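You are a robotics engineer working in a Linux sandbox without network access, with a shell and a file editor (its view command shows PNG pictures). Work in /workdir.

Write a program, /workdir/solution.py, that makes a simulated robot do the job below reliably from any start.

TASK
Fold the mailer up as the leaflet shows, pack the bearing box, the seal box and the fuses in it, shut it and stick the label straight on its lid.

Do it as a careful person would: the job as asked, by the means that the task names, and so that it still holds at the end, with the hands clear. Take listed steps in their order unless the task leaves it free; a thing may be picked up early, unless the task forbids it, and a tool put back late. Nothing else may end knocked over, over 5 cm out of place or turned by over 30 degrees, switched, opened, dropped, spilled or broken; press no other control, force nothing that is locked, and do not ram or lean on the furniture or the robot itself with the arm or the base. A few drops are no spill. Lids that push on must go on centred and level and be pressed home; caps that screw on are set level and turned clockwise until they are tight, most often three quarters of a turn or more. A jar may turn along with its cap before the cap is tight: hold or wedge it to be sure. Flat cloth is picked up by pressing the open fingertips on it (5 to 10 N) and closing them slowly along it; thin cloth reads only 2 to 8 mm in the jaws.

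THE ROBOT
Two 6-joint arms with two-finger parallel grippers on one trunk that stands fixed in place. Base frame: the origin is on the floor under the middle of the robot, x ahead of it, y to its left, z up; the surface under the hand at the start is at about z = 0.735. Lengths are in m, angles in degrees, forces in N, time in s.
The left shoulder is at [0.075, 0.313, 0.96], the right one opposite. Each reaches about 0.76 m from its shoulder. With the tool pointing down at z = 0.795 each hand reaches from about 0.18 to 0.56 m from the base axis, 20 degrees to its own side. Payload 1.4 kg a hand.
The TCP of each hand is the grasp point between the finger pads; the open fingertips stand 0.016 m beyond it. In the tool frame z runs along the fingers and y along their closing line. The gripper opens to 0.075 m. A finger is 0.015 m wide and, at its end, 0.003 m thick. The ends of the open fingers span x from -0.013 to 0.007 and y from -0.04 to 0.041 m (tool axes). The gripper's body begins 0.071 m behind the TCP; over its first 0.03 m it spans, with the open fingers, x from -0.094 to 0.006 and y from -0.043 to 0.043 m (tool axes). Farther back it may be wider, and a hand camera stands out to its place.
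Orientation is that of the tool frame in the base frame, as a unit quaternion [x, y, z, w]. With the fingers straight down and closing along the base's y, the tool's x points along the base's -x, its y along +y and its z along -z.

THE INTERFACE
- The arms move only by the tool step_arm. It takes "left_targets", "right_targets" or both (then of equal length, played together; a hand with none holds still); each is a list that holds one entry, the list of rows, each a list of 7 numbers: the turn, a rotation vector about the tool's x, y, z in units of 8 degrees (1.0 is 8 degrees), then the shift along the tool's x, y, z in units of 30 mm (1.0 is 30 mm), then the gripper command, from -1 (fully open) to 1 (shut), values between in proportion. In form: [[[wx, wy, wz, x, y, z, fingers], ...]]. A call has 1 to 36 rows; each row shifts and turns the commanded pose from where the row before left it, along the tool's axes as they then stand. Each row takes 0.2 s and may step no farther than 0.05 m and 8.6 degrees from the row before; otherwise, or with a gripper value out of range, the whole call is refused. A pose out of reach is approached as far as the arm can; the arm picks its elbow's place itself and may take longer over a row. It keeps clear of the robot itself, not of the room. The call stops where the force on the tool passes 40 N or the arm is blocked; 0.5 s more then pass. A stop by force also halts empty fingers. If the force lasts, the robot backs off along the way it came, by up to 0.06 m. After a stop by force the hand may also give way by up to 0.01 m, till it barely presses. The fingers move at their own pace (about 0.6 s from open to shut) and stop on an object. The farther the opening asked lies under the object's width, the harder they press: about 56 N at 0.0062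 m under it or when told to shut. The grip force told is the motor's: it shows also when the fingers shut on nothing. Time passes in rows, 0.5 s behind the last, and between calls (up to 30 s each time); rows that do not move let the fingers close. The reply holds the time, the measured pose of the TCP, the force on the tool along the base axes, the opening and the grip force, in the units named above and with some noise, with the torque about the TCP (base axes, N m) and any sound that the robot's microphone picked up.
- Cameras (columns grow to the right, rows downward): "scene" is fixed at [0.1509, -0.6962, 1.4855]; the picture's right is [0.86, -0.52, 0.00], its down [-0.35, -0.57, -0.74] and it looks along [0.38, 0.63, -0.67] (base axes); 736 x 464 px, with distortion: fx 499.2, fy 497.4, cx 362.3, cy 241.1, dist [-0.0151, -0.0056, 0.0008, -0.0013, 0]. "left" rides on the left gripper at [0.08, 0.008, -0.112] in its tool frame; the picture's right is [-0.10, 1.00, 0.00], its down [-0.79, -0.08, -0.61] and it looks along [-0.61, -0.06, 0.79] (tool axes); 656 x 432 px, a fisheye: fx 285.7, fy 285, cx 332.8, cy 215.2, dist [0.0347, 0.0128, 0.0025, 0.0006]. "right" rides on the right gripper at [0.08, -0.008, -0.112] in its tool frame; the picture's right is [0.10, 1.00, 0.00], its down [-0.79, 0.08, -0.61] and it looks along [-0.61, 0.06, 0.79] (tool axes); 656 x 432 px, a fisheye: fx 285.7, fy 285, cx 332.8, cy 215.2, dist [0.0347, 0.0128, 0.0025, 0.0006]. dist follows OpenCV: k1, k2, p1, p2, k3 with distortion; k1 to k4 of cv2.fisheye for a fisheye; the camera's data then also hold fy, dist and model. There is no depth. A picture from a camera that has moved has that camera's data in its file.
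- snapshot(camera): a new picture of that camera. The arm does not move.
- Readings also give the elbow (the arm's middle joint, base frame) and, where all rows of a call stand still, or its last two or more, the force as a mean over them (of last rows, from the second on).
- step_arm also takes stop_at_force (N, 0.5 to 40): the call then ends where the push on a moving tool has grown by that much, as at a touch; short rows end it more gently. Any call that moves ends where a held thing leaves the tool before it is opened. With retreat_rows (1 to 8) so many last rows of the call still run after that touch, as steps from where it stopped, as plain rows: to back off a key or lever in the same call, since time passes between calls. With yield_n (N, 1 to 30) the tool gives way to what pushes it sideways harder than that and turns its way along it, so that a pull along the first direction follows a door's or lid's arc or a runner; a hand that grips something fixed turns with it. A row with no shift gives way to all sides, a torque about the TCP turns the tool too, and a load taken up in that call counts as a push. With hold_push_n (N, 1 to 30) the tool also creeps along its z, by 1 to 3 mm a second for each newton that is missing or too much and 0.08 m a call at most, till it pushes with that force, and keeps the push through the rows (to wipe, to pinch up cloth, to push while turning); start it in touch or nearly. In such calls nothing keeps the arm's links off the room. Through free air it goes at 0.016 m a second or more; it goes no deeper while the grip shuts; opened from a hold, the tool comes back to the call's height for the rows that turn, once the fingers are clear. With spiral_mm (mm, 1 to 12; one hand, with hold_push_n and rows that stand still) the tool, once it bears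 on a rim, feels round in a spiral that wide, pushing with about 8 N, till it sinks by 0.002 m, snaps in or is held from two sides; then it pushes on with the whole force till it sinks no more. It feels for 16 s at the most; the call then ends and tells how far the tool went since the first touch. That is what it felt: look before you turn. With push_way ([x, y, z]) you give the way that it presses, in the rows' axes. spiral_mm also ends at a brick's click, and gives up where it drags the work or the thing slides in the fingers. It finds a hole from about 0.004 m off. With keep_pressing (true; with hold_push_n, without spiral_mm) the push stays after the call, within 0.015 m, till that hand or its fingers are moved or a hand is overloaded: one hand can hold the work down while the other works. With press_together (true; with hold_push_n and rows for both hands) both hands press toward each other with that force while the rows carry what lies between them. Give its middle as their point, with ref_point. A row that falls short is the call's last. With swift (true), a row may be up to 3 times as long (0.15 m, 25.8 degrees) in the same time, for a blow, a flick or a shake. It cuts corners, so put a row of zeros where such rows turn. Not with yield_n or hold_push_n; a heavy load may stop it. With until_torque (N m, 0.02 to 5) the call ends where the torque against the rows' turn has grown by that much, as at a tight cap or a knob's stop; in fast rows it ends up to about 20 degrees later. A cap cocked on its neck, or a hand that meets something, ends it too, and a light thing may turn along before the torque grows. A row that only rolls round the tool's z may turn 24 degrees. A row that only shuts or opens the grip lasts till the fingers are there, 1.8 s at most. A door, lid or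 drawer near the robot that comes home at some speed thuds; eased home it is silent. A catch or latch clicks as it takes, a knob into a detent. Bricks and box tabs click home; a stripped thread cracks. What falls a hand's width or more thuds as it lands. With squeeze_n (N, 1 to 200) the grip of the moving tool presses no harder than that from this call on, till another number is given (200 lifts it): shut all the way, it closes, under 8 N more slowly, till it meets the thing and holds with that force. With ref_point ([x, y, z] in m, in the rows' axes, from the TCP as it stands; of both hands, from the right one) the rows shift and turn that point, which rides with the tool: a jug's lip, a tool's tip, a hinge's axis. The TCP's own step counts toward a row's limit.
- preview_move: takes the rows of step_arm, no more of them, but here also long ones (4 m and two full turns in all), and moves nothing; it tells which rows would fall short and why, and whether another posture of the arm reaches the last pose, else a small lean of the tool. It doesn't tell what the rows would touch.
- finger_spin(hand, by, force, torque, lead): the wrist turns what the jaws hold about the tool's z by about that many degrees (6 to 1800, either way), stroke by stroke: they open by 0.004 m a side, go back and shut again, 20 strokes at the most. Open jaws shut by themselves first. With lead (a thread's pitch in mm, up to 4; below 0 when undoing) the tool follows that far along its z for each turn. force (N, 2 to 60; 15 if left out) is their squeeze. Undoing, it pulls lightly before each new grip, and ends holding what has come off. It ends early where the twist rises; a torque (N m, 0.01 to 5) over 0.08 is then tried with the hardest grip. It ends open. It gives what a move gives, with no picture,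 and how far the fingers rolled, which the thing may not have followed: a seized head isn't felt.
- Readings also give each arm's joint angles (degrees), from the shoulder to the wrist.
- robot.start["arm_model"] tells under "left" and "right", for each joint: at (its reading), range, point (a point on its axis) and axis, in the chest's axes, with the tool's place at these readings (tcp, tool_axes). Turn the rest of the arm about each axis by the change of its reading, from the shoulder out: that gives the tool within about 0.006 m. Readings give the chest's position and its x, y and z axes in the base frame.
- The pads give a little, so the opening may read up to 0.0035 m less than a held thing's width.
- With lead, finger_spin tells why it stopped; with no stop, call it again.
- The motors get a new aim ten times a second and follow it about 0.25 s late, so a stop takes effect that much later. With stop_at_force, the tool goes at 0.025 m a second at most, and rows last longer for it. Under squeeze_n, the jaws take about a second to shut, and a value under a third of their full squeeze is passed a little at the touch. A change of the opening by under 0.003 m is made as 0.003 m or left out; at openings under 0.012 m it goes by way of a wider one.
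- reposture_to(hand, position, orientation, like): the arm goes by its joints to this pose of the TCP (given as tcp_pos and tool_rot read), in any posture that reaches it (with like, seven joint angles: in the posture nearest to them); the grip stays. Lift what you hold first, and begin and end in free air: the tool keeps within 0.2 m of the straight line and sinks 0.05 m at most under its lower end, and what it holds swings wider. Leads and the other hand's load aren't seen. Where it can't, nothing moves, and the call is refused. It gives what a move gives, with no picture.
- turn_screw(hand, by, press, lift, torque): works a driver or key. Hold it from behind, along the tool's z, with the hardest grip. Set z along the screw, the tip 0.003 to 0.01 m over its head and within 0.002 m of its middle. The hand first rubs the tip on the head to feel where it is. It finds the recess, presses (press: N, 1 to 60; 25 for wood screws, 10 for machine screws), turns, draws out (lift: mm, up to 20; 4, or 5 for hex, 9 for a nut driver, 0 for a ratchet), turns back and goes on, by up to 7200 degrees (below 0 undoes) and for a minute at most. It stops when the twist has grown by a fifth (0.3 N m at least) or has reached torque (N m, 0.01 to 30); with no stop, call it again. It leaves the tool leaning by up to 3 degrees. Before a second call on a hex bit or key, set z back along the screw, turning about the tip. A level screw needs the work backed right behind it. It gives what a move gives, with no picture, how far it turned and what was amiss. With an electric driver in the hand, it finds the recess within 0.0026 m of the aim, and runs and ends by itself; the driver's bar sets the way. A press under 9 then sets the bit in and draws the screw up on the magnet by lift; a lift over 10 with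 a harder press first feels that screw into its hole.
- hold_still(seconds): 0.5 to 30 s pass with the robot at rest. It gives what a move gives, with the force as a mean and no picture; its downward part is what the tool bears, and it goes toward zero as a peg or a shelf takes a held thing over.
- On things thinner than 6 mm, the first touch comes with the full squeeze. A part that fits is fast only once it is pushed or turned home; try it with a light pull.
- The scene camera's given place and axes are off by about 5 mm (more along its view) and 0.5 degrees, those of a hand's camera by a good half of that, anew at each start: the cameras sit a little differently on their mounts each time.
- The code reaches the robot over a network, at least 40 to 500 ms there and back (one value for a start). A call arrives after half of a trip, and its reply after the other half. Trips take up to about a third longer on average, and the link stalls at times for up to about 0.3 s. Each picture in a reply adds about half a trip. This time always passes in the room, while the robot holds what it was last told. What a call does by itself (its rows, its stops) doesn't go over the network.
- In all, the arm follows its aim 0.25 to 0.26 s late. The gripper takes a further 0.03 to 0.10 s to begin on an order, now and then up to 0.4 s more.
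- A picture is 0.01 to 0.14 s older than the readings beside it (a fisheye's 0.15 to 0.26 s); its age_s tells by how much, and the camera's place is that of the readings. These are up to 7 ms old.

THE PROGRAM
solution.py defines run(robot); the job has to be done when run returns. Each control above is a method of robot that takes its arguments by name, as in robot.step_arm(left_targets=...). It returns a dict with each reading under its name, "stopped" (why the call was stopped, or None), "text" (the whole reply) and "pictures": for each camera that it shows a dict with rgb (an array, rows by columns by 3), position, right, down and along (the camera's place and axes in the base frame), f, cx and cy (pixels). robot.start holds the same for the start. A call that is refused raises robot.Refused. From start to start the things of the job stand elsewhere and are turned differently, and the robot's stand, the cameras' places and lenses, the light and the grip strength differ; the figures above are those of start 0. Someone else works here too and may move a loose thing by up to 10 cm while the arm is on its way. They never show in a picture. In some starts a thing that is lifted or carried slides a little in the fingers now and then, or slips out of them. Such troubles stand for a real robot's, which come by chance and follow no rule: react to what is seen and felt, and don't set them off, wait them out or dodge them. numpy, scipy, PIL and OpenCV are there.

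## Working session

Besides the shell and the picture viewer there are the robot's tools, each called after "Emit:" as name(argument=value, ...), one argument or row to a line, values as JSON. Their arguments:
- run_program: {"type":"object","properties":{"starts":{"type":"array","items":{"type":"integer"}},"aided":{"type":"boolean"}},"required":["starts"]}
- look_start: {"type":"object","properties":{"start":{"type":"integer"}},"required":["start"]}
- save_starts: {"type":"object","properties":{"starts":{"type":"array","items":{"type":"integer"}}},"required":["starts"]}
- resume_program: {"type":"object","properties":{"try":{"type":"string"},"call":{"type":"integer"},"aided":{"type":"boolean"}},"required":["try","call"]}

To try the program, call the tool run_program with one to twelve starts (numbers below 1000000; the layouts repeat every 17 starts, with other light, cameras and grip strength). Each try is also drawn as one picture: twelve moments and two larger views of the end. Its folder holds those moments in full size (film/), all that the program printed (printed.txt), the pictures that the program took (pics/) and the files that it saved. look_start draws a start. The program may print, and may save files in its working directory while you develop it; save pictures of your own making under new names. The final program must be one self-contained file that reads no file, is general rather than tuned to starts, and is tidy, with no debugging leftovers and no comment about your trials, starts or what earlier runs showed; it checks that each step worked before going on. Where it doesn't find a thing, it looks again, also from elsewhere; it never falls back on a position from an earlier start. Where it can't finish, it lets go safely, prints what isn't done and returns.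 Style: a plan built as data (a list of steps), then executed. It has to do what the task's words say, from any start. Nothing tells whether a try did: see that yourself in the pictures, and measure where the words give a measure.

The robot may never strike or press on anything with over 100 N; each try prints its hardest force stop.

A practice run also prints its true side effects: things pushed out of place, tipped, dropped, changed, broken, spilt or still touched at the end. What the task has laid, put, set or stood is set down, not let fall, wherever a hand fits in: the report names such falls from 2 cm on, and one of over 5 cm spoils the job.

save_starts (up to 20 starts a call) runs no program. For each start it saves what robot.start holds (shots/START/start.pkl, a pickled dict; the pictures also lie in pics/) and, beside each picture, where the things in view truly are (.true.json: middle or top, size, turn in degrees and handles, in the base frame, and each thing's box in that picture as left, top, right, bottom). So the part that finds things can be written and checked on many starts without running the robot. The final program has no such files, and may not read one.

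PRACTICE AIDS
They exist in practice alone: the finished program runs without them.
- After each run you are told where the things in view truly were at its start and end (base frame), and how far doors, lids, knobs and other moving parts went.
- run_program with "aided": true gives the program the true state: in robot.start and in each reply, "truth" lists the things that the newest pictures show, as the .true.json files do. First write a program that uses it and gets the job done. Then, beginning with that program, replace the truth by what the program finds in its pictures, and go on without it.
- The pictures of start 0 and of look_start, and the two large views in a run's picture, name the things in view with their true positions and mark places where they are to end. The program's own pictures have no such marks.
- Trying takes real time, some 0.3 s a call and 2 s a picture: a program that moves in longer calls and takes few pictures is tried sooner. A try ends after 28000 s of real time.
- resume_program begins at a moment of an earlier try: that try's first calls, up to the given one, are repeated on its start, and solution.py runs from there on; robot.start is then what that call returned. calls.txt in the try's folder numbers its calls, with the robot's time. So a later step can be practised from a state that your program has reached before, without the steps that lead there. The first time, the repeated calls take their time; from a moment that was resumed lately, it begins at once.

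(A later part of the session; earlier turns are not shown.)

```bash
cd /workdir; sed -n '331,$p' src/i_card.py
```

```text
    def lag(angle):
        return (at(angle, 1).point - bench.hands.state(hand).point) @ at(angle, 1).force

    hold_down(bench, "left", [12, 40, CARD], 20, out=25, back=-5)
    angle, push = (rest + 3, 6) if rest < 45 else (rest - 12, 1)
    arrive(bench, hand, at(angle, 0, width + 8).drawn_back(32))
    bench.lead(hand, at(angle, 0, width + 8), at(angle, 0, width + 1))
    while angle < 135:
        goal = min(angle + np.clip(16 - 1.5 * lag(angle), 3, 16), 135)
        braced(bench, hand, [at(a, push) for a in (angle, *arc(angle, goal, 5))])
        angle, push = goal, np.clip(push + lag(goal) / 9, 1, 12)
    for push in range(7, 26, 2):
        braced(bench, hand, [at(min(128 + 1.5 * push, 151), push)] * 2, share=0.3)
        if push > 13 and lag(150) < 0:
            break
    bench.hands.wait(5)
    braced(bench, hand, [at(140, 4), at(120, 2), at(100, 0), at(80, 0), at(75, 0).moved(40 * UP)], 8)
    bench.expect({"front wall": 89, "left front ear": -20, "right front ear": -20})
    lift_off(bench, "left")


def push_ear_round(bench, hand, ear, back):
    """Pushes an ear over with the shut fingers."""
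    hinge, begin, top, rest = Hinge(bench, ear, 83 if "back" in ear else -83), bench.mailer.folds[ear], 156, 82

    def at(angle, share, radius=38):
        R = tool(hand, out=np.interp(angle, [30, 130], [35, 15]), back=back)
        aim = hinge.aim(R, angle, radius, CARD, push=1.7 * np.clip(share, 0, 1))
        return aim.moved(max(0, TABLE + CARD + tip_drop(R) - aim.pose[2, 3]) * UP)

    arrive(bench, hand, at(begin - 15, 0, 64).drawn_back(25))
    bench.lead(hand, at(begin - 15, 0, 64), at(begin - 15, 0), *[at(a, (a - begin) / 25) for a in (begin, *arc(begin, top, 11), top)])
    bench.lead(hand, *[at(a, (a - rest) / (top - rest)) for a in arc(top, rest - 22, 14)], at(rest - 22, 0).drawn_back(40), pace=7)
    bench.expect({ear: rest})


def fold_right_back_ear(bench):
    hold_down(bench, "left", [15, 70, CARD], 12, out=25)
    push_ear_round(bench, "right", "right back ear", 0)
    lift_off(bench, "left")


def raise_back_wall(bench, top, lean, moment=0, press=3, ear=90):
    """Raises the back wall by its right ear and holds it. Gives the way by which to lower it again."""
    grip, begin = grip_on("right", "right back ear", [34, 89.85, 30], back=lean + 90 - top), bench.mailer.folds["back wall"]

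    def at(angle, share, press=0):
        folds = {"back wall": angle, "right back ear": np.interp(angle, [0.6 * top, top], [90, ear])}
        aim = grip.on(bench.mailer.folded(folds))
        u, _, z = carry(inverse(bench.mailer.frame), aim.point) - crease_line("back wall")[0]
        return aim.pushing(bench.mailer.frame[:3, :3] @ [-z, 0, u] * share * moment / (u * u + z * z) - press * UP)

    take_hold(bench, grip, folds={"right back ear": 90})
    bench.lead("right", *[at(a, np.clip((a - begin) / 5, 0, 1), 2) for a in arc(begin, top, 3.9)], at(top, 1, press), pace=4)
    bench.expect({"back wall": top, "right back ear": ear})
    return [at(top, 1), at(0.75 * top - 2, 0.5), at(0.5 * top - 2, 0)]


def lower_back_wall(bench, way):
    bench.lead("right", *way)
    bench.expect({"back wall": 0.45 * bench.mailer.folds["back wall"], "right back ear": 84})
    let_go(bench, "right")


def fold_back_wall(bench):
    """The left ear is folded with the wall half up. The base is held down whenever the lid's weight could topple it."""
    if bench.mailer.folds["left back ear"] < 68:
        hold_down(bench, "left", [5, 65, CARD], 16, out=25, back=10)
        way = raise_back_wall(bench, 58, 52, moment=115, press=4)
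        lift_off(bench, "left")
        push_ear_round(bench, "left", "left back ear", 30)
        hold_down(bench, "left", [-8, 120, CARD], 10, look=False, out=25, back=15)
        lower_back_wall(bench, way)
    way = raise_back_wall(bench, 88, 54)
    bench.hands.wait(4)
    lower_back_wall(bench, way)
    lift_off(bench, "left")


def front_ear_grip(hand):
    return grip_on(hand, hand + " front ear", [-26.5, 89.85, 31.5])


def fold_front_ear(bench, hand):
    """The wrist cannot turn square to the straight ear, so the ear is bent a little as the jaws close."""
    grip, least, top = front_ear_grip(hand), 32, 157

    def at(angle, wall=89):
        place, turn = (grip.on(bench.mailer.folded({grip.panel: a, "front wall": wall})).pose for a in (angle, max(angle, least)))
        return Aim(pose(turn[:3, :3], place[:3, 3]), 0)

    hold_down(bench, OTHER[hand], [-8, -SIDE[hand] * 120, CARD], 13, out=25, back=15)
    begin, wall = bench.mailer.folds[grip.panel], max(bench.mailer.folds["front wall"], 83)
    arrive(bench, hand, at(begin, wall).opened(50).drawn_back(45))
    close_on_card(bench, hand, at(begin, wall).opened(50), at(max(begin, least)).opened(30))
    bench.lead(hand, *map(at, arc(max(begin, least), top)), pace=7)
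    bench.lead(hand, *map(at, arc(top, 88)), pace=7)
    bench.expect({grip.panel: 81, "front wall": 86})
    let_go(bench, hand, 20)
    if hand == "left":
        # If this ear stood out, the first side wall would lift it and jam on it.
        push_ear_round(bench, hand, grip.panel, 0)
    lift_off(bench, OTHER[hand])


def crease_side(bench, hand):
    """Tips the mailer onto its side panel, which bends the outer crease and no other."""
    grip = front_ear_grip(hand)
    take_hold(bench, grip, folds={grip.panel: 90, "front wall": 89})
    edge, held = bench.mailer.frame @ shift(0, SIDE[hand] * 93.3, 0), bench.hands.aims[hand].pose

    def tipped(angle):
        turn = shift(0, 0, min(angle / 5, 2)) @ pose(rot_x(-SIDE[hand] * angle))
        return Aim(edge @ turn @ inverse(edge) @ held, 0, -UP * min(angle / 20, 1))

    bench.lead(hand, *map(tipped, arc(0, 42, 4.9)))
    bench.lead(hand, *map(tipped, arc(42, 0, 4.9)))
    bench.expect({hand + " outer wall": 16, grip.panel: 81, "front wall": 85})
    let_go(bench, hand, 20)


def beside_wall(bench, hand, v, z, out, opening=0, outward=0, up=0, pad=-1, wall=90):
    """An aim of the inner pad at a side wall, told as if that wall stood upright."""
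    side = SIDE[hand]
    foot = shift(0, side * 93.3, 0)
    frame = bench.mailer.frame @ foot @ pose(rot_x(side * (wall - 90))) @ inverse(foot)
    return aim_in(frame, tool(hand, out=out, back=27), [-18, side * v, z], opening, [-0.25 * up, side * outward, up], side * pad)


def roll_side(bench, hand):
    """Lifts the side panel and rolls it over the ears. Astride the wall's top, the jaws break its outer crease first."""
    at, folds = partial(beside_wall, bench, hand), bench.mailer.folds
    if folds[hand + " outer wall"] < 30:
        arrive(bench, hand, at(228, 45, 35))
        bench.lead(hand, at(228, 30, 35), at(222, 10, 35))
        braced(bench, hand, [at(204, 10, 35), at(190, 44, 35, 0, -0.5, 1), at(160, 74, 35, 0, -1, 1), at(126, 86, 30, 0, -1.5, 0.5)], 6)
        braced(bench, hand, [at(96, 85, 28, 0, -3), at(88, 84, 28, 0, -5), at(80, 80, 24, 20, -3.5, -3)])
        braced(bench, hand, [at(74, 73, 25, 50, -2, -4), at(74, 72, 40, 44, -1.5, -2)])
    else:
        wall = folds[hand + " outer wall"]
        arrive(bench, hand, at(106, 90, 12, 54, pad=1, wall=wall))
        bench.lead(hand, at(102, 46, 12, 54, pad=1, wall=wall))
        braced(bench, hand, [at(95, 46, 12, 54, pad=1, wall=wall), at(95, 48, 30, 50, -1, pad=1, wall=72), at(95, 50, 45, 46, -3, pad=1)])
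    braced(bench, hand, [at(80, 67, 45, 22, -3, -2)] * 2)
    braced(bench, hand, [at(78, 60, 35, 26, -4, -15)] * 3)
    bench.hands.wait(2)
    braced(bench, hand, [at(78, 58, 25, 26, -2, -3), at(68, 48, 15, 30, -1, -3)])
    braced(bench, hand, [at(66, 38, 10, 32, 0, -4), at(67, 28, 8, 31, 0, -4), at(70, 18, 5, 27, 0, -4)])
    bench.expect(side_wall(hand))


def stroke_tabs_home(bench, hand):
    """Squeezes a side wall shut, and slides the lightly shut jaws down it till its tabs click into their slots."""
    def at(z, opening, down):
        return beside_wall(bench, hand, 90, z, 2, opening, down / 12, -down, 0)

    for squeeze in (7.5, 11, 6):
        bench.lead(hand, *[at(18, 0, 3)] * 3, *[at(18, 14, 3)] * 3, squeeze=200)
        if not bench.hands.clicks:
            with suppress(Trouble):
                bench.lead(hand, at(30, 14, 0), *[at(30, 0, 0)] * 7, *[at(16, 0, 22)] * 5, squeeze=squeeze)
            bench.lead(hand, at(14, 0, 3), *[at(18, 14, 0)] * 3)
        if bench.hands.clicks:
            break
        bench.lead(hand, *[at(16, 28, 3)] * 2)
    bench.lead(hand, *[at(22, FULL_OPENING, 0)] * 3, at(22, FULL_OPENING, 0).drawn_back(30).moved(50 * UP), pace=10, squeeze=200)


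def press_wall_top(bench, hand):
    """Bears on the top of a rolled side wall, drags it upright and presses it flat."""
    wall = hand + " outer wall"
    at, begin = partial(Hinge(bench, wall, -12).aim, tool(hand, 90, 10, 10), radius=63, behind=-3, opening=12), bench.mailer.folds[wall]
    arrive(bench, hand, at(begin).moved(30 * UP))
    begin = bench.mailer.folds[wall]
    bench.lead(hand, at(begin), *[at(angle, push=(angle - 45) / 15, inward=6) for angle in (begin, *arc(begin, 90))], pace=4)
    bench.lead(hand, *[at(90, radius=58, push=3, inward=27)] * 8, at(90, radius=60, push=2, inward=4))
    bench.lead(hand, *[at(angle, push=(angle - begin) / 20, inward=3) for angle in arc(90, begin, 10)], at(begin).moved(30 * UP))


def push_front_wall_in(bench, hand):
    at = partial(Hinge(bench, "front wall", SIDE[hand] * 55).aim, tool(hand, out=20, back=20), 91, 46)
    bench.go(hand, at(30).moved(35 * UP))
    bench.lead(hand, at(26), *[at(10, push=2)] * 3, at(28), at(30).moved(35 * UP))


def is_locked(bench, side):
    return side in bench.locked


def lock_side(bench, hand):
    """Rolls a side wall over. One that has sprung back, or that stands without having clicked, is pressed on its top."""
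    bench.hands.clicks, wall = 0, bench.mailer.folds[hand + " outer wall"]
    if wall > 78:
        press_wall_top(bench, hand)
    else:
        if hand == "left":
            raise_back_wall(bench, 91, 56, press=12, ear=78)
            push_front_wall_in(bench, hand)
        else:
            take_hold(bench, grip_on("left", "base", [5, 90, 34], back=42))
            bear_down(bench, "left", 10)
        if wall > 30:
            press_wall_top(bench, hand)
        roll_side(bench, hand)
        stroke_tabs_home(bench, hand)
        let_go(bench, OTHER[hand])
    if bench.hands.clicks:
        bench.locked.add(hand)


def bend_wing(bench, hand):
    grip, top, rest = grip_on(hand, hand + " lid wing", [56.5, 113, 130], yaw=90, out=45), 105, 56
    take_hold(bench, grip, 50)
    for begin, end in ((bench.mailer.folds[grip.panel], top), (top, rest)):
        bench.lead(hand, *[grip.on(bench.mailer.folded({grip.panel: angle})) for angle in arc(begin, end)], pace=7)
    bench.expect({grip.panel: rest})
    let_go(bench, hand, 20)


def fold_wing(bench, hand):
    """A wing stays square only once it has been squeezed flat onto the lid."""
    wing, R = hand + " lid wing", tool(hand, 90, 55, -3)
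    hinge = Hinge(bench, wing, 178)

    def at(angle, push=0, opening=58, radius=36):
        return hinge.aim(R, angle, radius, CARD, opening, push, pad=-np.sign(R[0, 1]))

    hold_front_wall(bench, OTHER[hand], 12)
    if bench.mailer.folds[wing] < 45:
        bend_wing(bench, hand)
    begin = bench.mailer.folds[wing]
    bench.go(hand, at(begin - 24).drawn_back(25))
    bench.lead(hand, at(begin - 24), *[at(a, 3.4 * min(1, (a - begin) / 40)) for a in np.linspace(begin, 135, 9)])
    bench.lead(hand, at(150, 2, 32), *[at(172, 0, 0)] * 10, squeeze=25)
    bench.lead(hand, at(150, 1, 32), at(125, 1, 50), at(90))
    bench.lead(hand, at(108, 0.6), at(85), pace=2)
    bench.lead(hand, at(70, 0, 66, 44), at(70, 0, 66, 44).drawn_back(30))
    bench.expect({wing: 95})
    let_go(bench, OTHER[hand])


def fold_tuck_flap(bench):
    """The other hand tips the box back meanwhile, which spares the folding hand part of the turn."""
    grip, top, rest, tilt = grip_on("right", "tuck flap", [56.5, 40, 197], yaw=90, out=50), 104, 56, 24
    hold_front_wall(bench, "left", 4)
    take_hold(bench, grip, 50)
    mailer, held = bench.mailer.folded({"back wall": 90, "lid": 0}), bench.hands.aims["left"].pose

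    def play(rows, pace):
        frames = [mailer.frame @ shift(58, 0, 0) @ pose(rot_y(tipped)) @ shift(-58, 0, 0) for _, tipped, _ in rows]
        bench.hands.move(
            pace,
            right=[grip.on(mailer.placed(frame).folded({"tuck flap": angle})).pushing(frame[:3, :3] @ [1.8, 0, -3] * share)
                   for frame, (angle, _, share) in zip(frames, rows)],
            left=[Aim(frame @ inverse(mailer.frame) @ held, 0, -1.8 * share * frame[:3, 0]) for frame, (_, _, share) in zip(frames, rows)])

    play([(a, np.interp(a, [40, top - 10], [0, tilt]), min(a / 10, 1)) for a in arc(mailer.folds["tuck flap"], top)], 5)
    play([(rest + share * (top - rest), share * tilt, share) for share in arc(1, 0, 0.15)], 6)
    bench.expect({"tuck flap": 52})
    let_go(bench, "right")
    let_go(bench, "left")


# Lid and flap angles, lean and opening of the hand, pushes on flap and lid, and where the fingertip bears on the flap.
SHUTTING = ((6, 85, 22, 56, 2.8, 0, 42), (6, 105, 22, 48, 4.4, 0, 38), (14, 112, 22, 37, 5.5, 2, 37),
            (30, 114, 28, 36, 6, 3.5, 37), (46, 114, 40, 36, 6, 3.8, 35), (58, 114, 48, 36, 6.5, 3.8, 34),
            (66, 112, 48, 36, 6.5, 3.8, 31), (70, 108, 45, 36, 6.5, 4.3, 28), (73, 105, 38, 34, 6, 5, 23))


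def tuck_lid_in(bench):
    """With one pad on the lid and the other on the flap, leads the flap in behind the front wall."""
    hand, extra = "right", np.zeros(3)

    def panels(lid, flap):
        mailer = OPEN_BOX.placed(shift(3, 0, 0)).folded({"back wall": 91, "lid": lid, "tuck flap": flap})
        return mailer.panels["lid"], mailer.panels["tuck flap"]

    def at(lid, flap, back, opening, on_flap, on_lid, radius, off=CARD / 2):
        (lid, flap), R = panels(lid, flap), tool(hand, 90, 10, back)
        return bench.aim(R, carry(flap, [224.2 + radius, 25, -off]), opening, on_flap * flap[:3, 2] + on_lid * lid[:3, 2], 1)

    hold_down(bench, "left", [64, 45, 0], 14, out=54)
    ajar = bench.mailer.folds["lid"]
    begin = ajar, bench.mailer.folds["tuck flap"], np.interp(ajar, [14, 58], [22, 48]), 60, 0, 0, 44
    bench.go(hand, at(*begin, off=24))
    bench.lead(hand, at(*begin))
    for row in np.maximum(SHUTTING, [*begin[:3], 0, 0, 0, 0]):
        aim, R = at(*row), (bench.mailer.frame @ panels(*row[:2])[0])[:3, :3]
        braced(bench, hand, [aim.pushing(aim.force + R @ extra)], share=0.3)
        extra += 0.8 * (R.T @ (bench.hands.state(hand).force - aim.force) - extra) * [0.5, 0, 1]
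        bench.expect({"lid": row[0], "tuck flap": row[1]})
    for angle, back, opening, push in ((75, 26, 34, 5), (76, 14, 34, 5), (78, 14, 58, 5), (92, 14, 58, 8)):
        lid = panels(angle, 90)[0]
        bench.lead(hand, bench.aim(tool(hand, 90, 10, back), carry(lid, [202, 25, -CARD / 2]), opening, push * lid[:3, 2], -1), pace=4)
    bench.expect({"lid": 91, "tuck flap": 89})
    lift_off(bench, hand, 70)
    lift_off(bench, "left", 0)


def press_lid(bench):
    R = tool("right", back=8)
    arrive(bench, "right", bench.aim(R, [-38, 0, 120], 50))
    bench.lead("right", bench.aim(R, [-40, 0, 90], 50, -2 * UP), *[bench.aim(R, [-40, 0, 61], 50, -5 * UP)] * 4, pace=4)
    bench.lead("right", bench.aim(R, [-40, 0, 62], 50), bench.aim(R, [-40, 0, 110], 50), pace=8)
    bench.expect({"lid": 91, "tuck flap": 89})
```

```bash
cd /workdir; cat src/j_pack.py src/k_plan.py; cat dev/harness.py
```

```text
# ---------------------------------------------------------------- packing

# Where each item goes with its long side across the box, and how the hand must lean to fit between wall and lid.
Berth = namedtuple("Berth", "u v back out")
BERTHS = {"bearing box": Berth(4, 37, 42, -9), "seal box": Berth(23, -27, 48, 3), "fuses": Berth(-21, -33, 27, 6)}


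class Hold(namedtuple("Hold", "item hand pose width opening lean")):
    """How a hand takes an item: its pose in the item's frame, the width between its pads and its opening before."""

    def on(self, item):
        return Aim(item.frame @ self.pose, self.opening)


def best_hold(bench, item, leans=(30, 0, 8, 15, 22, 38, 44, 48, 51, 54, 57), turns=range(0, 360, 10), outs=(0, -12, 12)):
    """The easiest hold on an item, or None. The first lean is preferred, and so are jaws that are square to the item."""
    obstacles, rated = Obstacles(bench.solids()), []
    for hand, turn, lean, out, spare in product(HANDS, turns, leans, outs, (45, 12)):
        R, quarters = tool(hand, out=out, back=lean), round(turn / 90)
        height, width = np.interp(lean, [48, 54], [3, item.size[2] - 11]), item.size[quarters % 2 == 0]
        opening = min(width + spare, FULL_OPENING)
        place = [7 * R[0, 2], 0, height + tip_drop(R) + abs(R[2, 1]) * opening / 2]
        hold = Hold(item, hand, pose(rot_z(turn)) @ pose(R, place), width, opening, lean)
        ease = 9
        for aim in (hold.on(item), hold.on(item).drawn_back(25).moved(30 * UP)):
            fits = ease > 1 and obstacles.gaps(hand_balls(aim.pose, opening)).min() > 0
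            ease = fits and min(ease, bench.ease(hand, aim, obstacles, bench.balls(OTHER[hand])))
        if ease > 1:
            awkward = 0.3 * abs(lean - leans[0]) + 0.2 * abs(turn - 90 * quarters) + 0.5 * abs(out) + 0.5 * (hand == "right")
            rated.append((ease - awkward, hold))
    return max(rated, key=lambda pair: pair[0], default=(0, None))[1]


def check_hold(bench, hold):
    if not -6 < bench.hands.opening(hold.hand) - hold.width < 9:
        raise Trouble(f"the jaws have no good hold of the {hold.item.name}")


def pick_up(bench, hold):
    item, hand = hold.item, hold.hand
    bench.go(hand, hold.on(item).drawn_back(25).moved(30 * UP))
    aim = hold.on(see_closely(bench, hand, item))
    bench.lead(hand, aim.drawn_back(15).moved(18 * UP), aim, aim)
    bench.lead(hand, aim.opened(hold.width - 10), *[aim.opened(0)] * 3, pace=8, squeeze=30)
    check_hold(bench, hold)
    radius = min(item.size) / 2
    corners = np.array(list(product((-1, 1), repeat=3))) * (np.divide(item.size, 2) - 0.6 * radius) + item.size[2] / 2 * UP
    bench.forget(item.name)
    bench.set_down.discard(item.name)
    bench.lift(hand, carry(inverse(hold.pose), corners), radius,
               aim.opened(0).moved(15 * UP), aim.opened(0).drawn_back(15).moved(30 * UP))


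def carry_to_mailer(bench, hand, aim):
    """Takes a load to the aim that this function gives, and follows the mailer if that has moved meanwhile."""
    for _ in range(3):
        bench.go(hand, aim())
        with suppress(Trouble):
            return bench.glance("scene", *HANDS)
        inspect(bench, hands=[OTHER[hand]])
    bench.go(hand, aim())


def resting_aim(hold, R, point):
    """Where the hand is, turned as R, when its item comes to rest on this point."""
    turn, size = R @ hold.pose[:3, :3].T, hold.item.size
    return Aim(pose(turn, point + np.abs(turn[2]) @ size / 2 * UP) @ shift(0, 0, -size[2] / 2) @ hold.pose, 0)


def set_down(bench, hold, aim, entry):
    """Lowers an item from the entry to the aim, and lets go of it there."""
    hand, frame = hold.hand, aim.pose @ inverse(hold.pose)
    laden, opened = aim.pushing(bench.hands.state(hand).force), aim.opened(min(hold.width + 7, FULL_OPENING))
    check_hold(bench, hold)
    bench.lead(hand, laden.moved(entry), laden.moved(0.4 * entry * [0.6, 0.6, 1]), laden, aim)
    bench.unload(hand)
    bench.note(hold.item.placed(support_under(bench, on_table(frame))))
    bench.set_down.add(hold.item.name)
    bench.lead(hand, aim.opened(hold.width - 8), pace=60)
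    bench.lead(hand, *[opened] * 3, opened.moved(0.4 * entry * [0.6, 0.2, 1]), opened.moved(entry))


def bring_nearer(bench, item):
    """Moves an item that cannot be taken as its berth needs to a free place where it can."""
    hold = best_hold(bench, item)
    if not hold:
        raise Trouble(f"no hand can take the {item.name}")
    obstacles, side = Obstacles(bench.solids(item.name, "table")), SIDE[hold.hand]

    def rating(ball):
        return min(obstacles.gaps(ball[None]).min(), 20) - 0.02 * np.hypot(ball[0] - 470, abs(ball[1]) - 280)

    place = max(np.array([(x, side * y, TABLE, 55) for x in range(430, 520, 20) for y in range(140, 460, 20)]), key=rating)
    aim = resting_aim(hold, tool(hold.hand, back=min(hold.lean, 44)), place[:3])
    pick_up(bench, hold)
    bench.go(hold.hand, aim.moved(40 * UP))
    set_down(bench, hold, aim, 40 * UP)


def berth_in(frame, name):
    """How the hand is turned at an item's berth, and the middle of the berth."""
    u, v, back, out = BERTHS[name]
    return frame[:3, :3] @ rot_x(-out) @ rot_y(-back) @ DOWN, carry(frame, [u, v, CARD])


def entry_in(frame, name):
    """The step from an item's berth to where it enters the box."""
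    return frame[:3, :3] @ [-11 - 0.4 * BERTHS[name].u, -0.3 * BERTHS[name].v, 72]


def reach_berth(bench, name):
    (R, point), entry = berth_in(bench.mailer.frame, name), entry_in(bench.mailer.frame, name)
    bench.lead("left", Aim(pose(R, point + entry + [-10, 0, 25]), 60), Aim(pose(R, point + 10 * UP), 60))


def pack(bench, name):
    def at_berth():
        return resting_aim(hold, *berth_in(bench.mailer.frame, name))

    item = find_item(bench, name)
    turns = (90, 270) if item.size[0] > item.size[1] else (0, 90, 180, 270)
    hold = best_hold(bench, item, BERTHS[name].back + np.array([0, -5, 5, -10, 10]), turns, outs=[0])
    if not hold:
        return bring_nearer(bench, item)
    pick_up(bench, hold)
    carry_to_mailer(bench, hold.hand, lambda: at_berth().moved(entry_in(bench.mailer.frame, name)))
    set_down(bench, hold, at_berth(), entry_in(bench.mailer.frame, name))


def is_packed(bench, name):
    """An item that has fallen into the box, or lies off its berth, counts only if no hand can get at it."""
    item = find_item(bench, name)
    if name not in bench.contents:
        return False
    off = np.linalg.norm(bench.contents[name].frame[:2, 3] - BERTHS[name][:2])
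    return (name in bench.set_down and off < 15) or not best_hold(bench, item)


# ---------------------------------------------------------------- labelling

LABEL_PLACE = shift(-4, 2, 60)


def label_lean(bench):
    """How the right hand is turned to the label so that it reaches it well."""
    obstacles, frame = Obstacles(ROBOT_SOLIDS), bench.pieces["label"].frame

    def rating(lean):
        aim = aim_in(frame, tool("right", -90, *lean), [-28, 0, 3], 30)
        return (min(9, *(bench.ease("right", a, obstacles) for a in (aim, aim.drawn_back(30), aim.moved(80 * UP))))
                - 0.15 * np.hypot(0.5 * (lean[0] - 15), lean[1] - 50))

    return tool("right", -90, *max(product(range(0, 31, 5), range(38, 58, 2)), key=rating))


def peel_label(bench):
    """Takes the label by its free end and peels it off upward."""
    def at(x, z, opening=0):
        return aim_in(bench.pieces["label"].frame, bench.label_lean, [x, 0, z], opening)

    bench.go("right", at(-28, 3, 30).drawn_back(30))
    bench.pieces["label"] = see_closely(bench, "right", bench.pieces["label"])
    bench.lead("right", at(-28, 3, 30).drawn_back(22), at(-28, 2, 30), pace=4)
    bench.lead("right", *[at(-27, 7)] * 4, pace=3, squeeze=200)
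    along, across = unit(bench.label_lean[:2] * [1, 0, 1])
    bench.lift("right", [x * along + y * across for x, y in product((15, 40, 64), (-20, 0, 20))], 14,
               at(-21, 23), at(-14, 45), at(-14, 80), pace=3)


def lay_label(bench):
    """Lays the label on the lid, where the other hand holds it while the jaws come off its glue."""
    def at(x, z, opening=0):
        return aim_in(bench.mailer.frame @ LABEL_PLACE, bench.label_lean, [x, 0, z], opening)

    carry_to_mailer(bench, "right", partial(at, -12, 85))
    bench.unload("right")
    bench.lead("right", at(-12, 70), at(-12, 44), at(-21, 23), at(-26, 10), pace=3)
    hold_down(bench, "left", carry(LABEL_PLACE, [13, 0, 1]), 15, look=False, out=45)
    bench.lead("right", *[at(-26, 12, 16)] * 5, at(-75, 12, 16), at(-70, 50, 24), pace=3)
    lift_off(bench, "left")


def stick_label(bench):
    if bench.attempt:
        find_label(bench)
    peel_label(bench)
    lay_label(bench)


def smooth_label(bench):
    frame, R, way = bench.mailer.frame @ LABEL_PLACE, tool("right", back=5), []
    for x in (-8, -20, -33, 5, 19, 33):
        spot = aim_in(frame, R, [x, 0, 0], 26)
        way += [spot.moved(20 * UP), spot, *[spot.pushing(-9 * UP)] * 2, spot, spot.moved(20 * UP)]
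    arrive(bench, "right", way[0])
    bench.lead("right", *way)


def is_labelled(bench):
    place, pictures = bench.mailer.frame @ LABEL_PLACE, bench.pictures
    for hands in (None, ["right"]):
        if hands:
            pictures = pictures_from_elsewhere(bench, hands, place[:3, 3])
        fit = spot_piece(pictures, Piece(place, "label"), 50, 30)
        if fit.share > 0.6 and abs(heading(inverse(place) @ fit.thing.frame)) < 6:
            return True
    return False


# ---------------------------------------------------------------- the plan

@dataclass
class Step:
    """An action, the folds that it must leave as (least, most) degrees, any further check, and the folds that it fixes for good."""
    name: str
    action: partial
    folds: dict = field(default_factory=dict)
    check: partial = None
    fixes: dict = field(default_factory=dict)
    tries: int = 4
    rehearsal: partial = None
    place: tuple = (370, -65)
    mishaps: list = ()

    def is_done(self, bench):
        return (all(low <= bench.mailer.folds[name] <= high for name, (low, high) in self.folds.items())
                and (self.check is None or self.check(bench)))


BoxStep = partial(Step, place=(400, -50))
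ANY, LIFTED, SQUARE = (-90, 180), (11, 110), (68, 110)
PREPARATIONS = [calibrate, survey, feel_table]
PLAN = [
    Step("lift the front wall", partial(pinch_up, hand="right", crease="front wall", along=-55, width=58.2,
                                        lean={"yaw": 90}, press=22, squeeze=14), {"front wall": LIFTED}, tries=6),
    Step("fold the front wall up", sweep_front_wall, {"front wall": (85, 110), "left front ear": ANY, "right front ear": ANY}, tries=6),
    Step("lift the right back ear", partial(pinch_up, hand="right", crease="right back ear", along=82, width=52.75,
                                            lean={"back": 8}, press=17, squeeze=7), {"right back ear": LIFTED}, tries=6),
    Step("fold the right back ear in", fold_right_back_ear, {"right back ear": SQUARE}),
    Step("fold the back wall up and its left ear in", fold_back_wall, {"back wall": (31, 110), "left back ear": SQUARE}),
    *(Step(f"fold the {side} front ear in", partial(fold_front_ear, hand=side), {side + " front ear": SQUARE}) for side in HANDS),
    *(Step(f"crease the {side} side", partial(crease_side, hand=side), {side + " outer wall": LIFTED}) for side in HANDS[::-1]),
    *(BoxStep(f"lock the {side} side wall", partial(lock_side, hand=side), {side + " outer wall": (78, 110)},
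              partial(is_locked, side=side), {**side_wall(side), "front wall": 89}, tries=8,
              mishaps=[side_wall(side, 50, 35, 70), side_wall(side, 15, 0, 0)]) for side in HANDS),
    *(BoxStep("pack the " + name, partial(pack, name=name), check=partial(is_packed, name=name), tries=8,
              rehearsal=partial(reach_berth, name=name)) for name in ITEMS),
    *(BoxStep(f"fold the {side} lid wing", partial(fold_wing, hand=side), {side + " lid wing": (85, 125)},
              fixes={side + " lid wing": 95}) for side in HANDS[::-1]),
    BoxStep("fold the tuck flap", fold_tuck_flap, {"tuck flap": (42, 110)}),
    BoxStep("tuck the lid in", tuck_lid_in, {"lid": (70, 110)}, fixes={"tuck flap": 90, "back wall": 91}),
    BoxStep("press the lid home", press_lid, {"lid": (87, 110)}),
    BoxStep("lay the label on the lid", stick_label, check=is_labelled, rehearsal=lay_label),
    BoxStep("press the label on", smooth_label, {"lid": (87, 110)}, is_labelled),
]


def back_off(bench):
    """Puts back what a hand carries, takes all push off the hands, opens them and draws them back."""
    hands = bench.hands
    for hand in HANDS:
        with suppress(Trouble):
            if len(hands.arms[hand].load):
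                bench.go(hand, bench.way_back[0])
                bench.lead(hand, *bench.way_back)
        with suppress(Trouble):
            now = hands.state(hand).pushing(NO_FORCE)
            bench.unload(hand)
            if Obstacles(bench.solids()).gaps(hand_balls(now.pose, now.opening)).min() < 25:
                opened = now.opened(min(now.opening + 16, FULL_OPENING)).moved(3 * UP)
                bench.lead(hand, now.moved(3 * UP), opened, opened, opened.drawn_back(40).moved(10 * UP))


def carry_out(bench, step):
    for bench.attempt in range(step.tries):
        try:
            make_room(bench, step.rehearsal or step.action, step.place)
            step.action(bench)
        except SETBACKS as trouble:
            print(f"{step.name}: {trouble}")
            back_off(bench)
        inspect(bench, step.folds, step.mishaps)
        if step.is_done(bench):
            bench.mailer = bench.mailer.folded(step.fixes).doubting(step.fixes, 0.3)
            bench.fixed.update(step.fixes)
            return
    raise Trouble(f"it did not work in {step.tries} tries")


def run(robot):
    bench, to_do = Bench(robot), list(PLAN)
    try:
        for prepare in PREPARATIONS:
            prepare(bench)
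        while to_do:
            carry_out(bench, to_do[0])
            del to_do[0]
    except SETBACKS as trouble:
        back_off(bench)
        print(f"Stopped, because {trouble}. Not done: {'; '.join(step.name for step in to_do)}.")


# ======== dev harness (never part of the final file)
import pickle, time, traceback, builtins, base64
np.set_printoptions(precision=1,suppress=True,linewidth=200)
LOG=open('log.txt','w'); REC=dict(states={},pics=[],looks=[],calls=[])
def print(*a): builtins.print(*[re.sub('^[a-z ]+: ','!',x).replace('click, click','CLICKS') if isinstance(x,str) else x for x in a if not re.match('[a-z ]+: (stopped|a place was)',str(x))],file=LOG); LOG.flush()
def brief(l):
    for a,b in (('; the commanded.*',''),(' hand out of reach, approached as far as the arm can.*?\\(',' OOR('),("the arm would meet the robot's ",''),('stopped in row ','STOP r'),('the force on the tool passed its limit at ',''),(' \\(the readings are.*',''),('the arm was | hand| \\(hand on something outside\\)',''),('short by ','')): l=re.sub(a,b,l)
    return l[:70]
def short(n): return ''.join(w[0] for w in n.split())
def iv(v): return ','.join('%.0f'%(x+0.001) for x in v).replace('-0,','0,')
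class Spy:
    def __init__(s,robot): s.robot=robot; s.start=robot.start; s.Refused=robot.Refused; s.calls=0; s.th={}; s.seen={}; s.note(robot.start); s.time=0
    def note(s,r):
        for t in r.get('truth',[]): s.th[t['name']]=t; s.seen[t['name']]=s.calls
        REC['calls'].append((s.calls,r.get('truth',[])))
    def fresh(s,n=0): return {k:t for k,t in s.th.items() if s.seen[k]>=s.calls-n}
    def __getattr__(s,name):
        def call(**kw):
            s.calls+=1
            try: r=getattr(s.robot,name)(**kw); s.note(r)
            except s.Refused as e: print(f' >>[{s.calls}] REFUSED',name,str(e)[:80]); raise
            if name!='snapshot':
                s.time=r.get('time',0)
                for l in r['text'].split('\n'):
                    if not l.startswith(('time','left_','right_','chest','left joints','right joints','left force','right force','stops so far')): print(f' >>[{s.calls}]',brief(l))
            return r
        return call
def true_frame(t,a=90): return getattr(B,'off',np.eye(4))@pose(rot_z(t['yaw']+a),1000*np.array(t['centre']))
def versus(b,n,tol=4):
    th=b.robot.fresh(n); o=''
    if 'mailer' in th:
        D=inverse(b.mailer.frame)@true_frame(th['mailer']); e=[*D[:2,3],heading(D)]
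        if max(abs(e[0]),abs(e[1]),2*abs(e[2]))>tol*0.9 or th['mailer']['tilt']>1: o+=f" M{iv(e)}"+f" t{th['mailer']['tilt']}"*(th['mailer']['tilt']>1)
    return o+''.join(f" {short(k[7:])}={t['now']:.0f}({b.mailer.folds[k[7:]]:.0f})" for k,t in th.items() if 'now' in t and k[7:] in CREASES and abs(t['now']-b.mailer.folds[k[7:]])>tol+3)
def plain(t): return type(t).__name__,{k:v for k,v in vars(t).items() if k!='panels'}
def state_of(b): return dict(errors={h:a.errors for h,a in b.hands.arms.items()},mailer=plain(b.mailer),pieces={n:plain(p) for n,p in b.pieces.items()},call=b.robot.calls,contents={n:plain(p) for n,p in b.contents.items()},
    hands={k:getattr(b.hands,k).copy() for k in ('command','angles','heading')},aims={h:tuple(a) for h,a in b.hands.aims.items()},
    rest={k:v for k,v in vars(b).items() if k not in ('robot','hands','mailer','pieces','pictures','chance','sightings','unseen','way_back','contents')})
def restore(b,S):
    mk=lambda p:globals()[p[0]](**p[1]); b.robot.calls=S['call']
    for h in HANDS: b.hands.arms[h].errors=S['errors'][h]; b.hands.take_readings(h)
    b.mailer=mk(S['mailer']); b.pieces={n:mk(p) for n,p in S['pieces'].items()}; vars(b).update(S['rest'],unseen={},contents={n:mk(p) for n,p in S.get('contents',{}).items()})
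def wrap(name,after,owner=None):
    f=getattr(owner,name) if owner else globals()[name]
    def g(*a,**k):
        before=state_of(B) if name in LOOKS else None
        try: r=f(*a,**k)
        except Trouble as e: r=e
        if before: REC['looks'].append(dict(before,name=name,args=[x for x in a[1:] if isinstance(x,(str,dict,list))],end=B.robot.calls,truth=B.robot.fresh(B.robot.calls-before['call']-1)))
        after(r,*a,**k)
        if isinstance(r,Trouble): raise r
        return r
    setattr(owner,name,g) if owner else globals().update({name:g})
LOOKS=('inspect','glance','find_item','see_closely','is_labelled')
def said(tag,n):
    def after(r,*a,**k):
        o=versus(B,n)
        if tag=='glance' and 'PEEK' in globals(): develop(B,shoot(B,PEEK))
        if o or isinstance(r,Trouble): print(f'  {tag}[{B.robot.calls}]{o}')
    return after
def piece_vs(p):
    t=B.robot.th.get(p.name)
    if not t: return ' ?'
    D=inverse(p.frame)@true_frame(t,0); e=[*D[:2,3],D[2,3]-p.size[2]/2,(heading(D)+45)%90-45]
    return f' {short(p.name)}:{iv(e)}'+f" t{t['tilt']}"*(3<t['tilt']%90<87) if max(map(abs,e))>5 or 3<t['tilt']%90<87 else ''
def saw(r,*a,**k):
    o=' FAIL' if isinstance(r,Trouble) else piece_vs(r)
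    if o: print(f'  saw[{B.robot.calls}]{o}')
def played(r,H,tracks,**k):
    M=inverse(B.mailer.frame); o=f'    [{B.robot.calls}]'
    for h in tracks:
        n=H.state(h); o+=f" {h[0]}{iv(carry(M,n.point))} d{iv(M[:3,:3]@(n.point-H.aims[h].point))} F{iv(M[:3,:3]@n.force)} w{n.opening:.1f}"+f" R{(R:=np.linalg.norm(H.reply[h+'_ft_force'])):.0f}"*int(R>24)
    th=B.robot.fresh(); f=[x.name for x in traceback.extract_stack() if x.name not in ('g','played','move','lead','swing','braced','dropping')][-1]
    print(o,f+versus(B,0))
def hook():
    wrap('inspect',said('insp',2)); wrap('glance',said('glance',0),Bench); wrap('find_item',saw); wrap('see_closely',saw); wrap('play',played,Hands)
    wrap('develop',lambda p,b,shot:REC['pics'].append(dict(call=b.robot.calls,name=shot.name,camera=p.camera,angles=shot.angles,mount=shot.mount,balls=np.float32(np.vstack([arm_balls(b.hands.arms[h],b.hands.link_angles(h),b.hands.opening(h)) for h in HANDS])))))
def faults():
    G=globals(); rng=np.random.default_rng(int(1e5*abs(B.hands.reply['left_tcp_pos'][0]))+G.get('SEED',0)); play=Hands.play; G['DROPS']=0
    def dropping(H,tracks,**k):
        names=[x.name for x in traceback.extract_stack()]; h=list(tracks)[0]; tr=tracks[h]
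        if G['DROPS']<G.get('DROP',0) and 'carry_to_mailer' in names and 'pack' in names and len(H.arms[h].load):
            G['DROPS']+=1; n=int(rng.uniform(0.05,1)*(len(tr)-4))+1; q,a=tr[n-1]; w=H.opening(h)
            play(H,{h:tr[:n]+[(q,a.opened(w-6))]+[(q,a.opened(75))]*3+[(q,a)]}); H.aims[h]=Aim(H.arms[h].true_pose(q),0); H.arms[h].load=NO_BALLS
            print('  FAULT drop',''.join(where(B,n) for n in ITEMS if n in PLAN[G['NOW']].name)); raise Trouble('stopped: left the tool')
        return play(H,tracks,**k)
    Hands.play=dropping; room=make_room
    def moved(b,*a):
        room(b,*a)
        if b.attempt==0 and G.get('MOVE'):
            d,a=rng.uniform(20,G['MOVE']),rng.uniform(0,360); b.mailer=b.mailer.placed(shift(d*cosd(a),d*sind(a),0)@b.mailer.frame); print(f'  FAULT move {d:.0f}@{a:.0f}')
    G['make_room']=moved
def where(b,n):
    t=b.robot.th.get(n); m=b.robot.th.get('mailer')
    if not t or not m: return ''
    D=inverse(true_frame(m))@true_frame(t); return f" {short(n)}@{iv([*D[:3,3],(heading(D)+90)%180-90])} t{t['tilt']}"
def run(robot):
    global B; B=b=Bench(Spy(robot)); hook(); faults(); k=first=globals().get('FIRST',0)
    try:
        if 'STATE' in globals(): restore(b,pickle.loads(base64.b64decode(STATE)))
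        else:
            calibrate(b); o=versus(b,99,1); tm=b.robot.th.get('mailer'); tm=tm and on_table(true_frame(tm))
            if tm is not None: b.off=b.mailer.frame@inverse(tm)
            survey(b); z=[a.errors[17] for a in b.hands.arms.values()]; feel_table(b); o+=' dz'+iv(np.subtract([a.errors[17] for a in b.hands.arms.values()],z)); print(f'# survey[{b.robot.calls}]{o} edge {b.table_edge:.0f}'+''.join(piece_vs(p) for n,p in b.pieces.items() if n in (*ITEMS,'label')))
        for k,step in list(enumerate(PLAN))[first:globals().get('LAST',99)+1]:
            REC['states'][k]=state_of(b); print(f'-{k}'); globals().update(NOW=k,DROPS=0)
            carry_out(b,step); th=b.robot.th
            print(f"#{k}[{b.robot.calls}] @{iv([*b.mailer.frame[:2,3],heading(b.mailer.frame)])}",*[f"{short(n)}={th.get('mailer '+n,{}).get('now',-99):.0f}" for n in step.folds],''.join(where(b,n) for n in (*ITEMS,'label') if n in step.name))
        k='all'
    except Trouble as e: print('# STOPPED',e)
    except Exception: print('# CRASH',traceback.format_exc()[-700:])
    REC['states']['end']=state_of(b); pickle.dump(REC,open('rec.pkl','wb')); builtins.print('reached',k,'cpu %.0f'%time.process_time())
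```

```bash
cd /workdir; cp -r src tmp/src_091; grep -n '.\{121,\}' src/*.py | cut -c1-22 | tr '\n' ' '; cat dev/sub.py; cat lga
```

```text
src/c_mailer.py:85:    src/c_mailer.py:104:   src/d_room.py:88:    " src/d_room.py:104:     src/d_room.py:122:     src/e_motion.py:72:    src/e_motion.py:92:    src/e_motion.py:121:   src/e_motion.py:137:   src/e_motion.py:140:   src/e_motion.py:164:   src/e_motion.py:174:   src/f_bench.py:61:     src/f_bench.py:72:     src/f_bench.py:73:     src/g_camera.py:83:    src/g_camera.py:171:   src/g_camera.py:176:   src/g_camera.py:181:   src/g_camera.py:189:   src/g_camera.py:196:   src/g_camera.py:212:   src/g_camera.py:230:   src/h_sight.py:74:     src/h_sight.py:84:     src/h_sight.py:99:     src/h_sight.py:181:    src/h_sight.py:232:    src/h_sight.py:236:    src/h_sight.py:289:    src/i_card.py:23:    r src/i_card.py:72:    b src/i_card.py:105:     src/i_card.py:106:PRES src/i_card.py:160:     src/i_card.py:186:     src/i_card.py:209:     src/i_card.py:221:     src/i_card.py:226:     src/i_card.py:257:     src/i_card.py:264:     src/i_card.py:287:     src/i_card.py:294:     src/i_card.py:310:     src/i_card.py:316:     src/i_card.py:322:     src/i_card.py:329:     src/i_card.py:363:     src/i_card.py:364:     src/i_card.py:376:     src/i_card.py:385:     src/i_card.py:420:     src/i_card.py:458:     src/i_card.py:462:     src/i_card.py:467:     src/i_card.py:474:     src/i_card.py:497:     src/i_card.py:503:     src/i_card.py:506:     src/i_card.py:508:     src/i_card.py:522:     src/i_card.py:584:     src/i_card.py:586:     src/i_card.py:611:     src/i_card.py:625:     src/j_pack.py:17:def b src/j_pack.py:18:    " src/j_pack.py:31:      src/j_pack.py:49:    c src/j_pack.py:95:    p src/k_plan.py:7:    "" src/k_plan.py:29:    S src/k_plan.py:31: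      src/k_plan.py:33:    S src/k_plan.py:34:    * src/k_plan.py:35:    * def sub(p,*pairs):
    import glob
    p=glob.glob('/workdir/src/'+p+'*')[0] if '/' not in p else '/workdir/'+p; s=open(p).read()
    for a,b in zip(pairs[::2],pairs[1::2]):
        assert a in s,a; s=s.replace(a,b)
    open(p,'w').write(s)
def redef(p,name,text):
    """replace a top-level def/class"""
    import glob,re
    p=glob.glob('/workdir/src/'+p+'*')[0]; s=open(p).read()
    m=re.search(r'^(def|class) '+name+r'\b.*?(?=\n\n\n|\n*\Z)',s,re.S|re.M); assert m,name
    open(p,'w').write(s[:m.start()]+text.strip('\n')+s[m.end():] if text else s[:m.start()].rstrip('\n')+s[m.end():])
#!/bin/bash
for d in $(ls -d /workdir/runs/$1 2>/dev/null || ls -d /workdir/runs/$1*); do W=99999 /workdir/lg $(basename $d) | sed 's/\(#[0-9]*\)\[[0-9]*\] @[-0-9,]*/\1/g; s/glance/gl/g; /^$/d' | cut -c1-${W:-1300}; done
```

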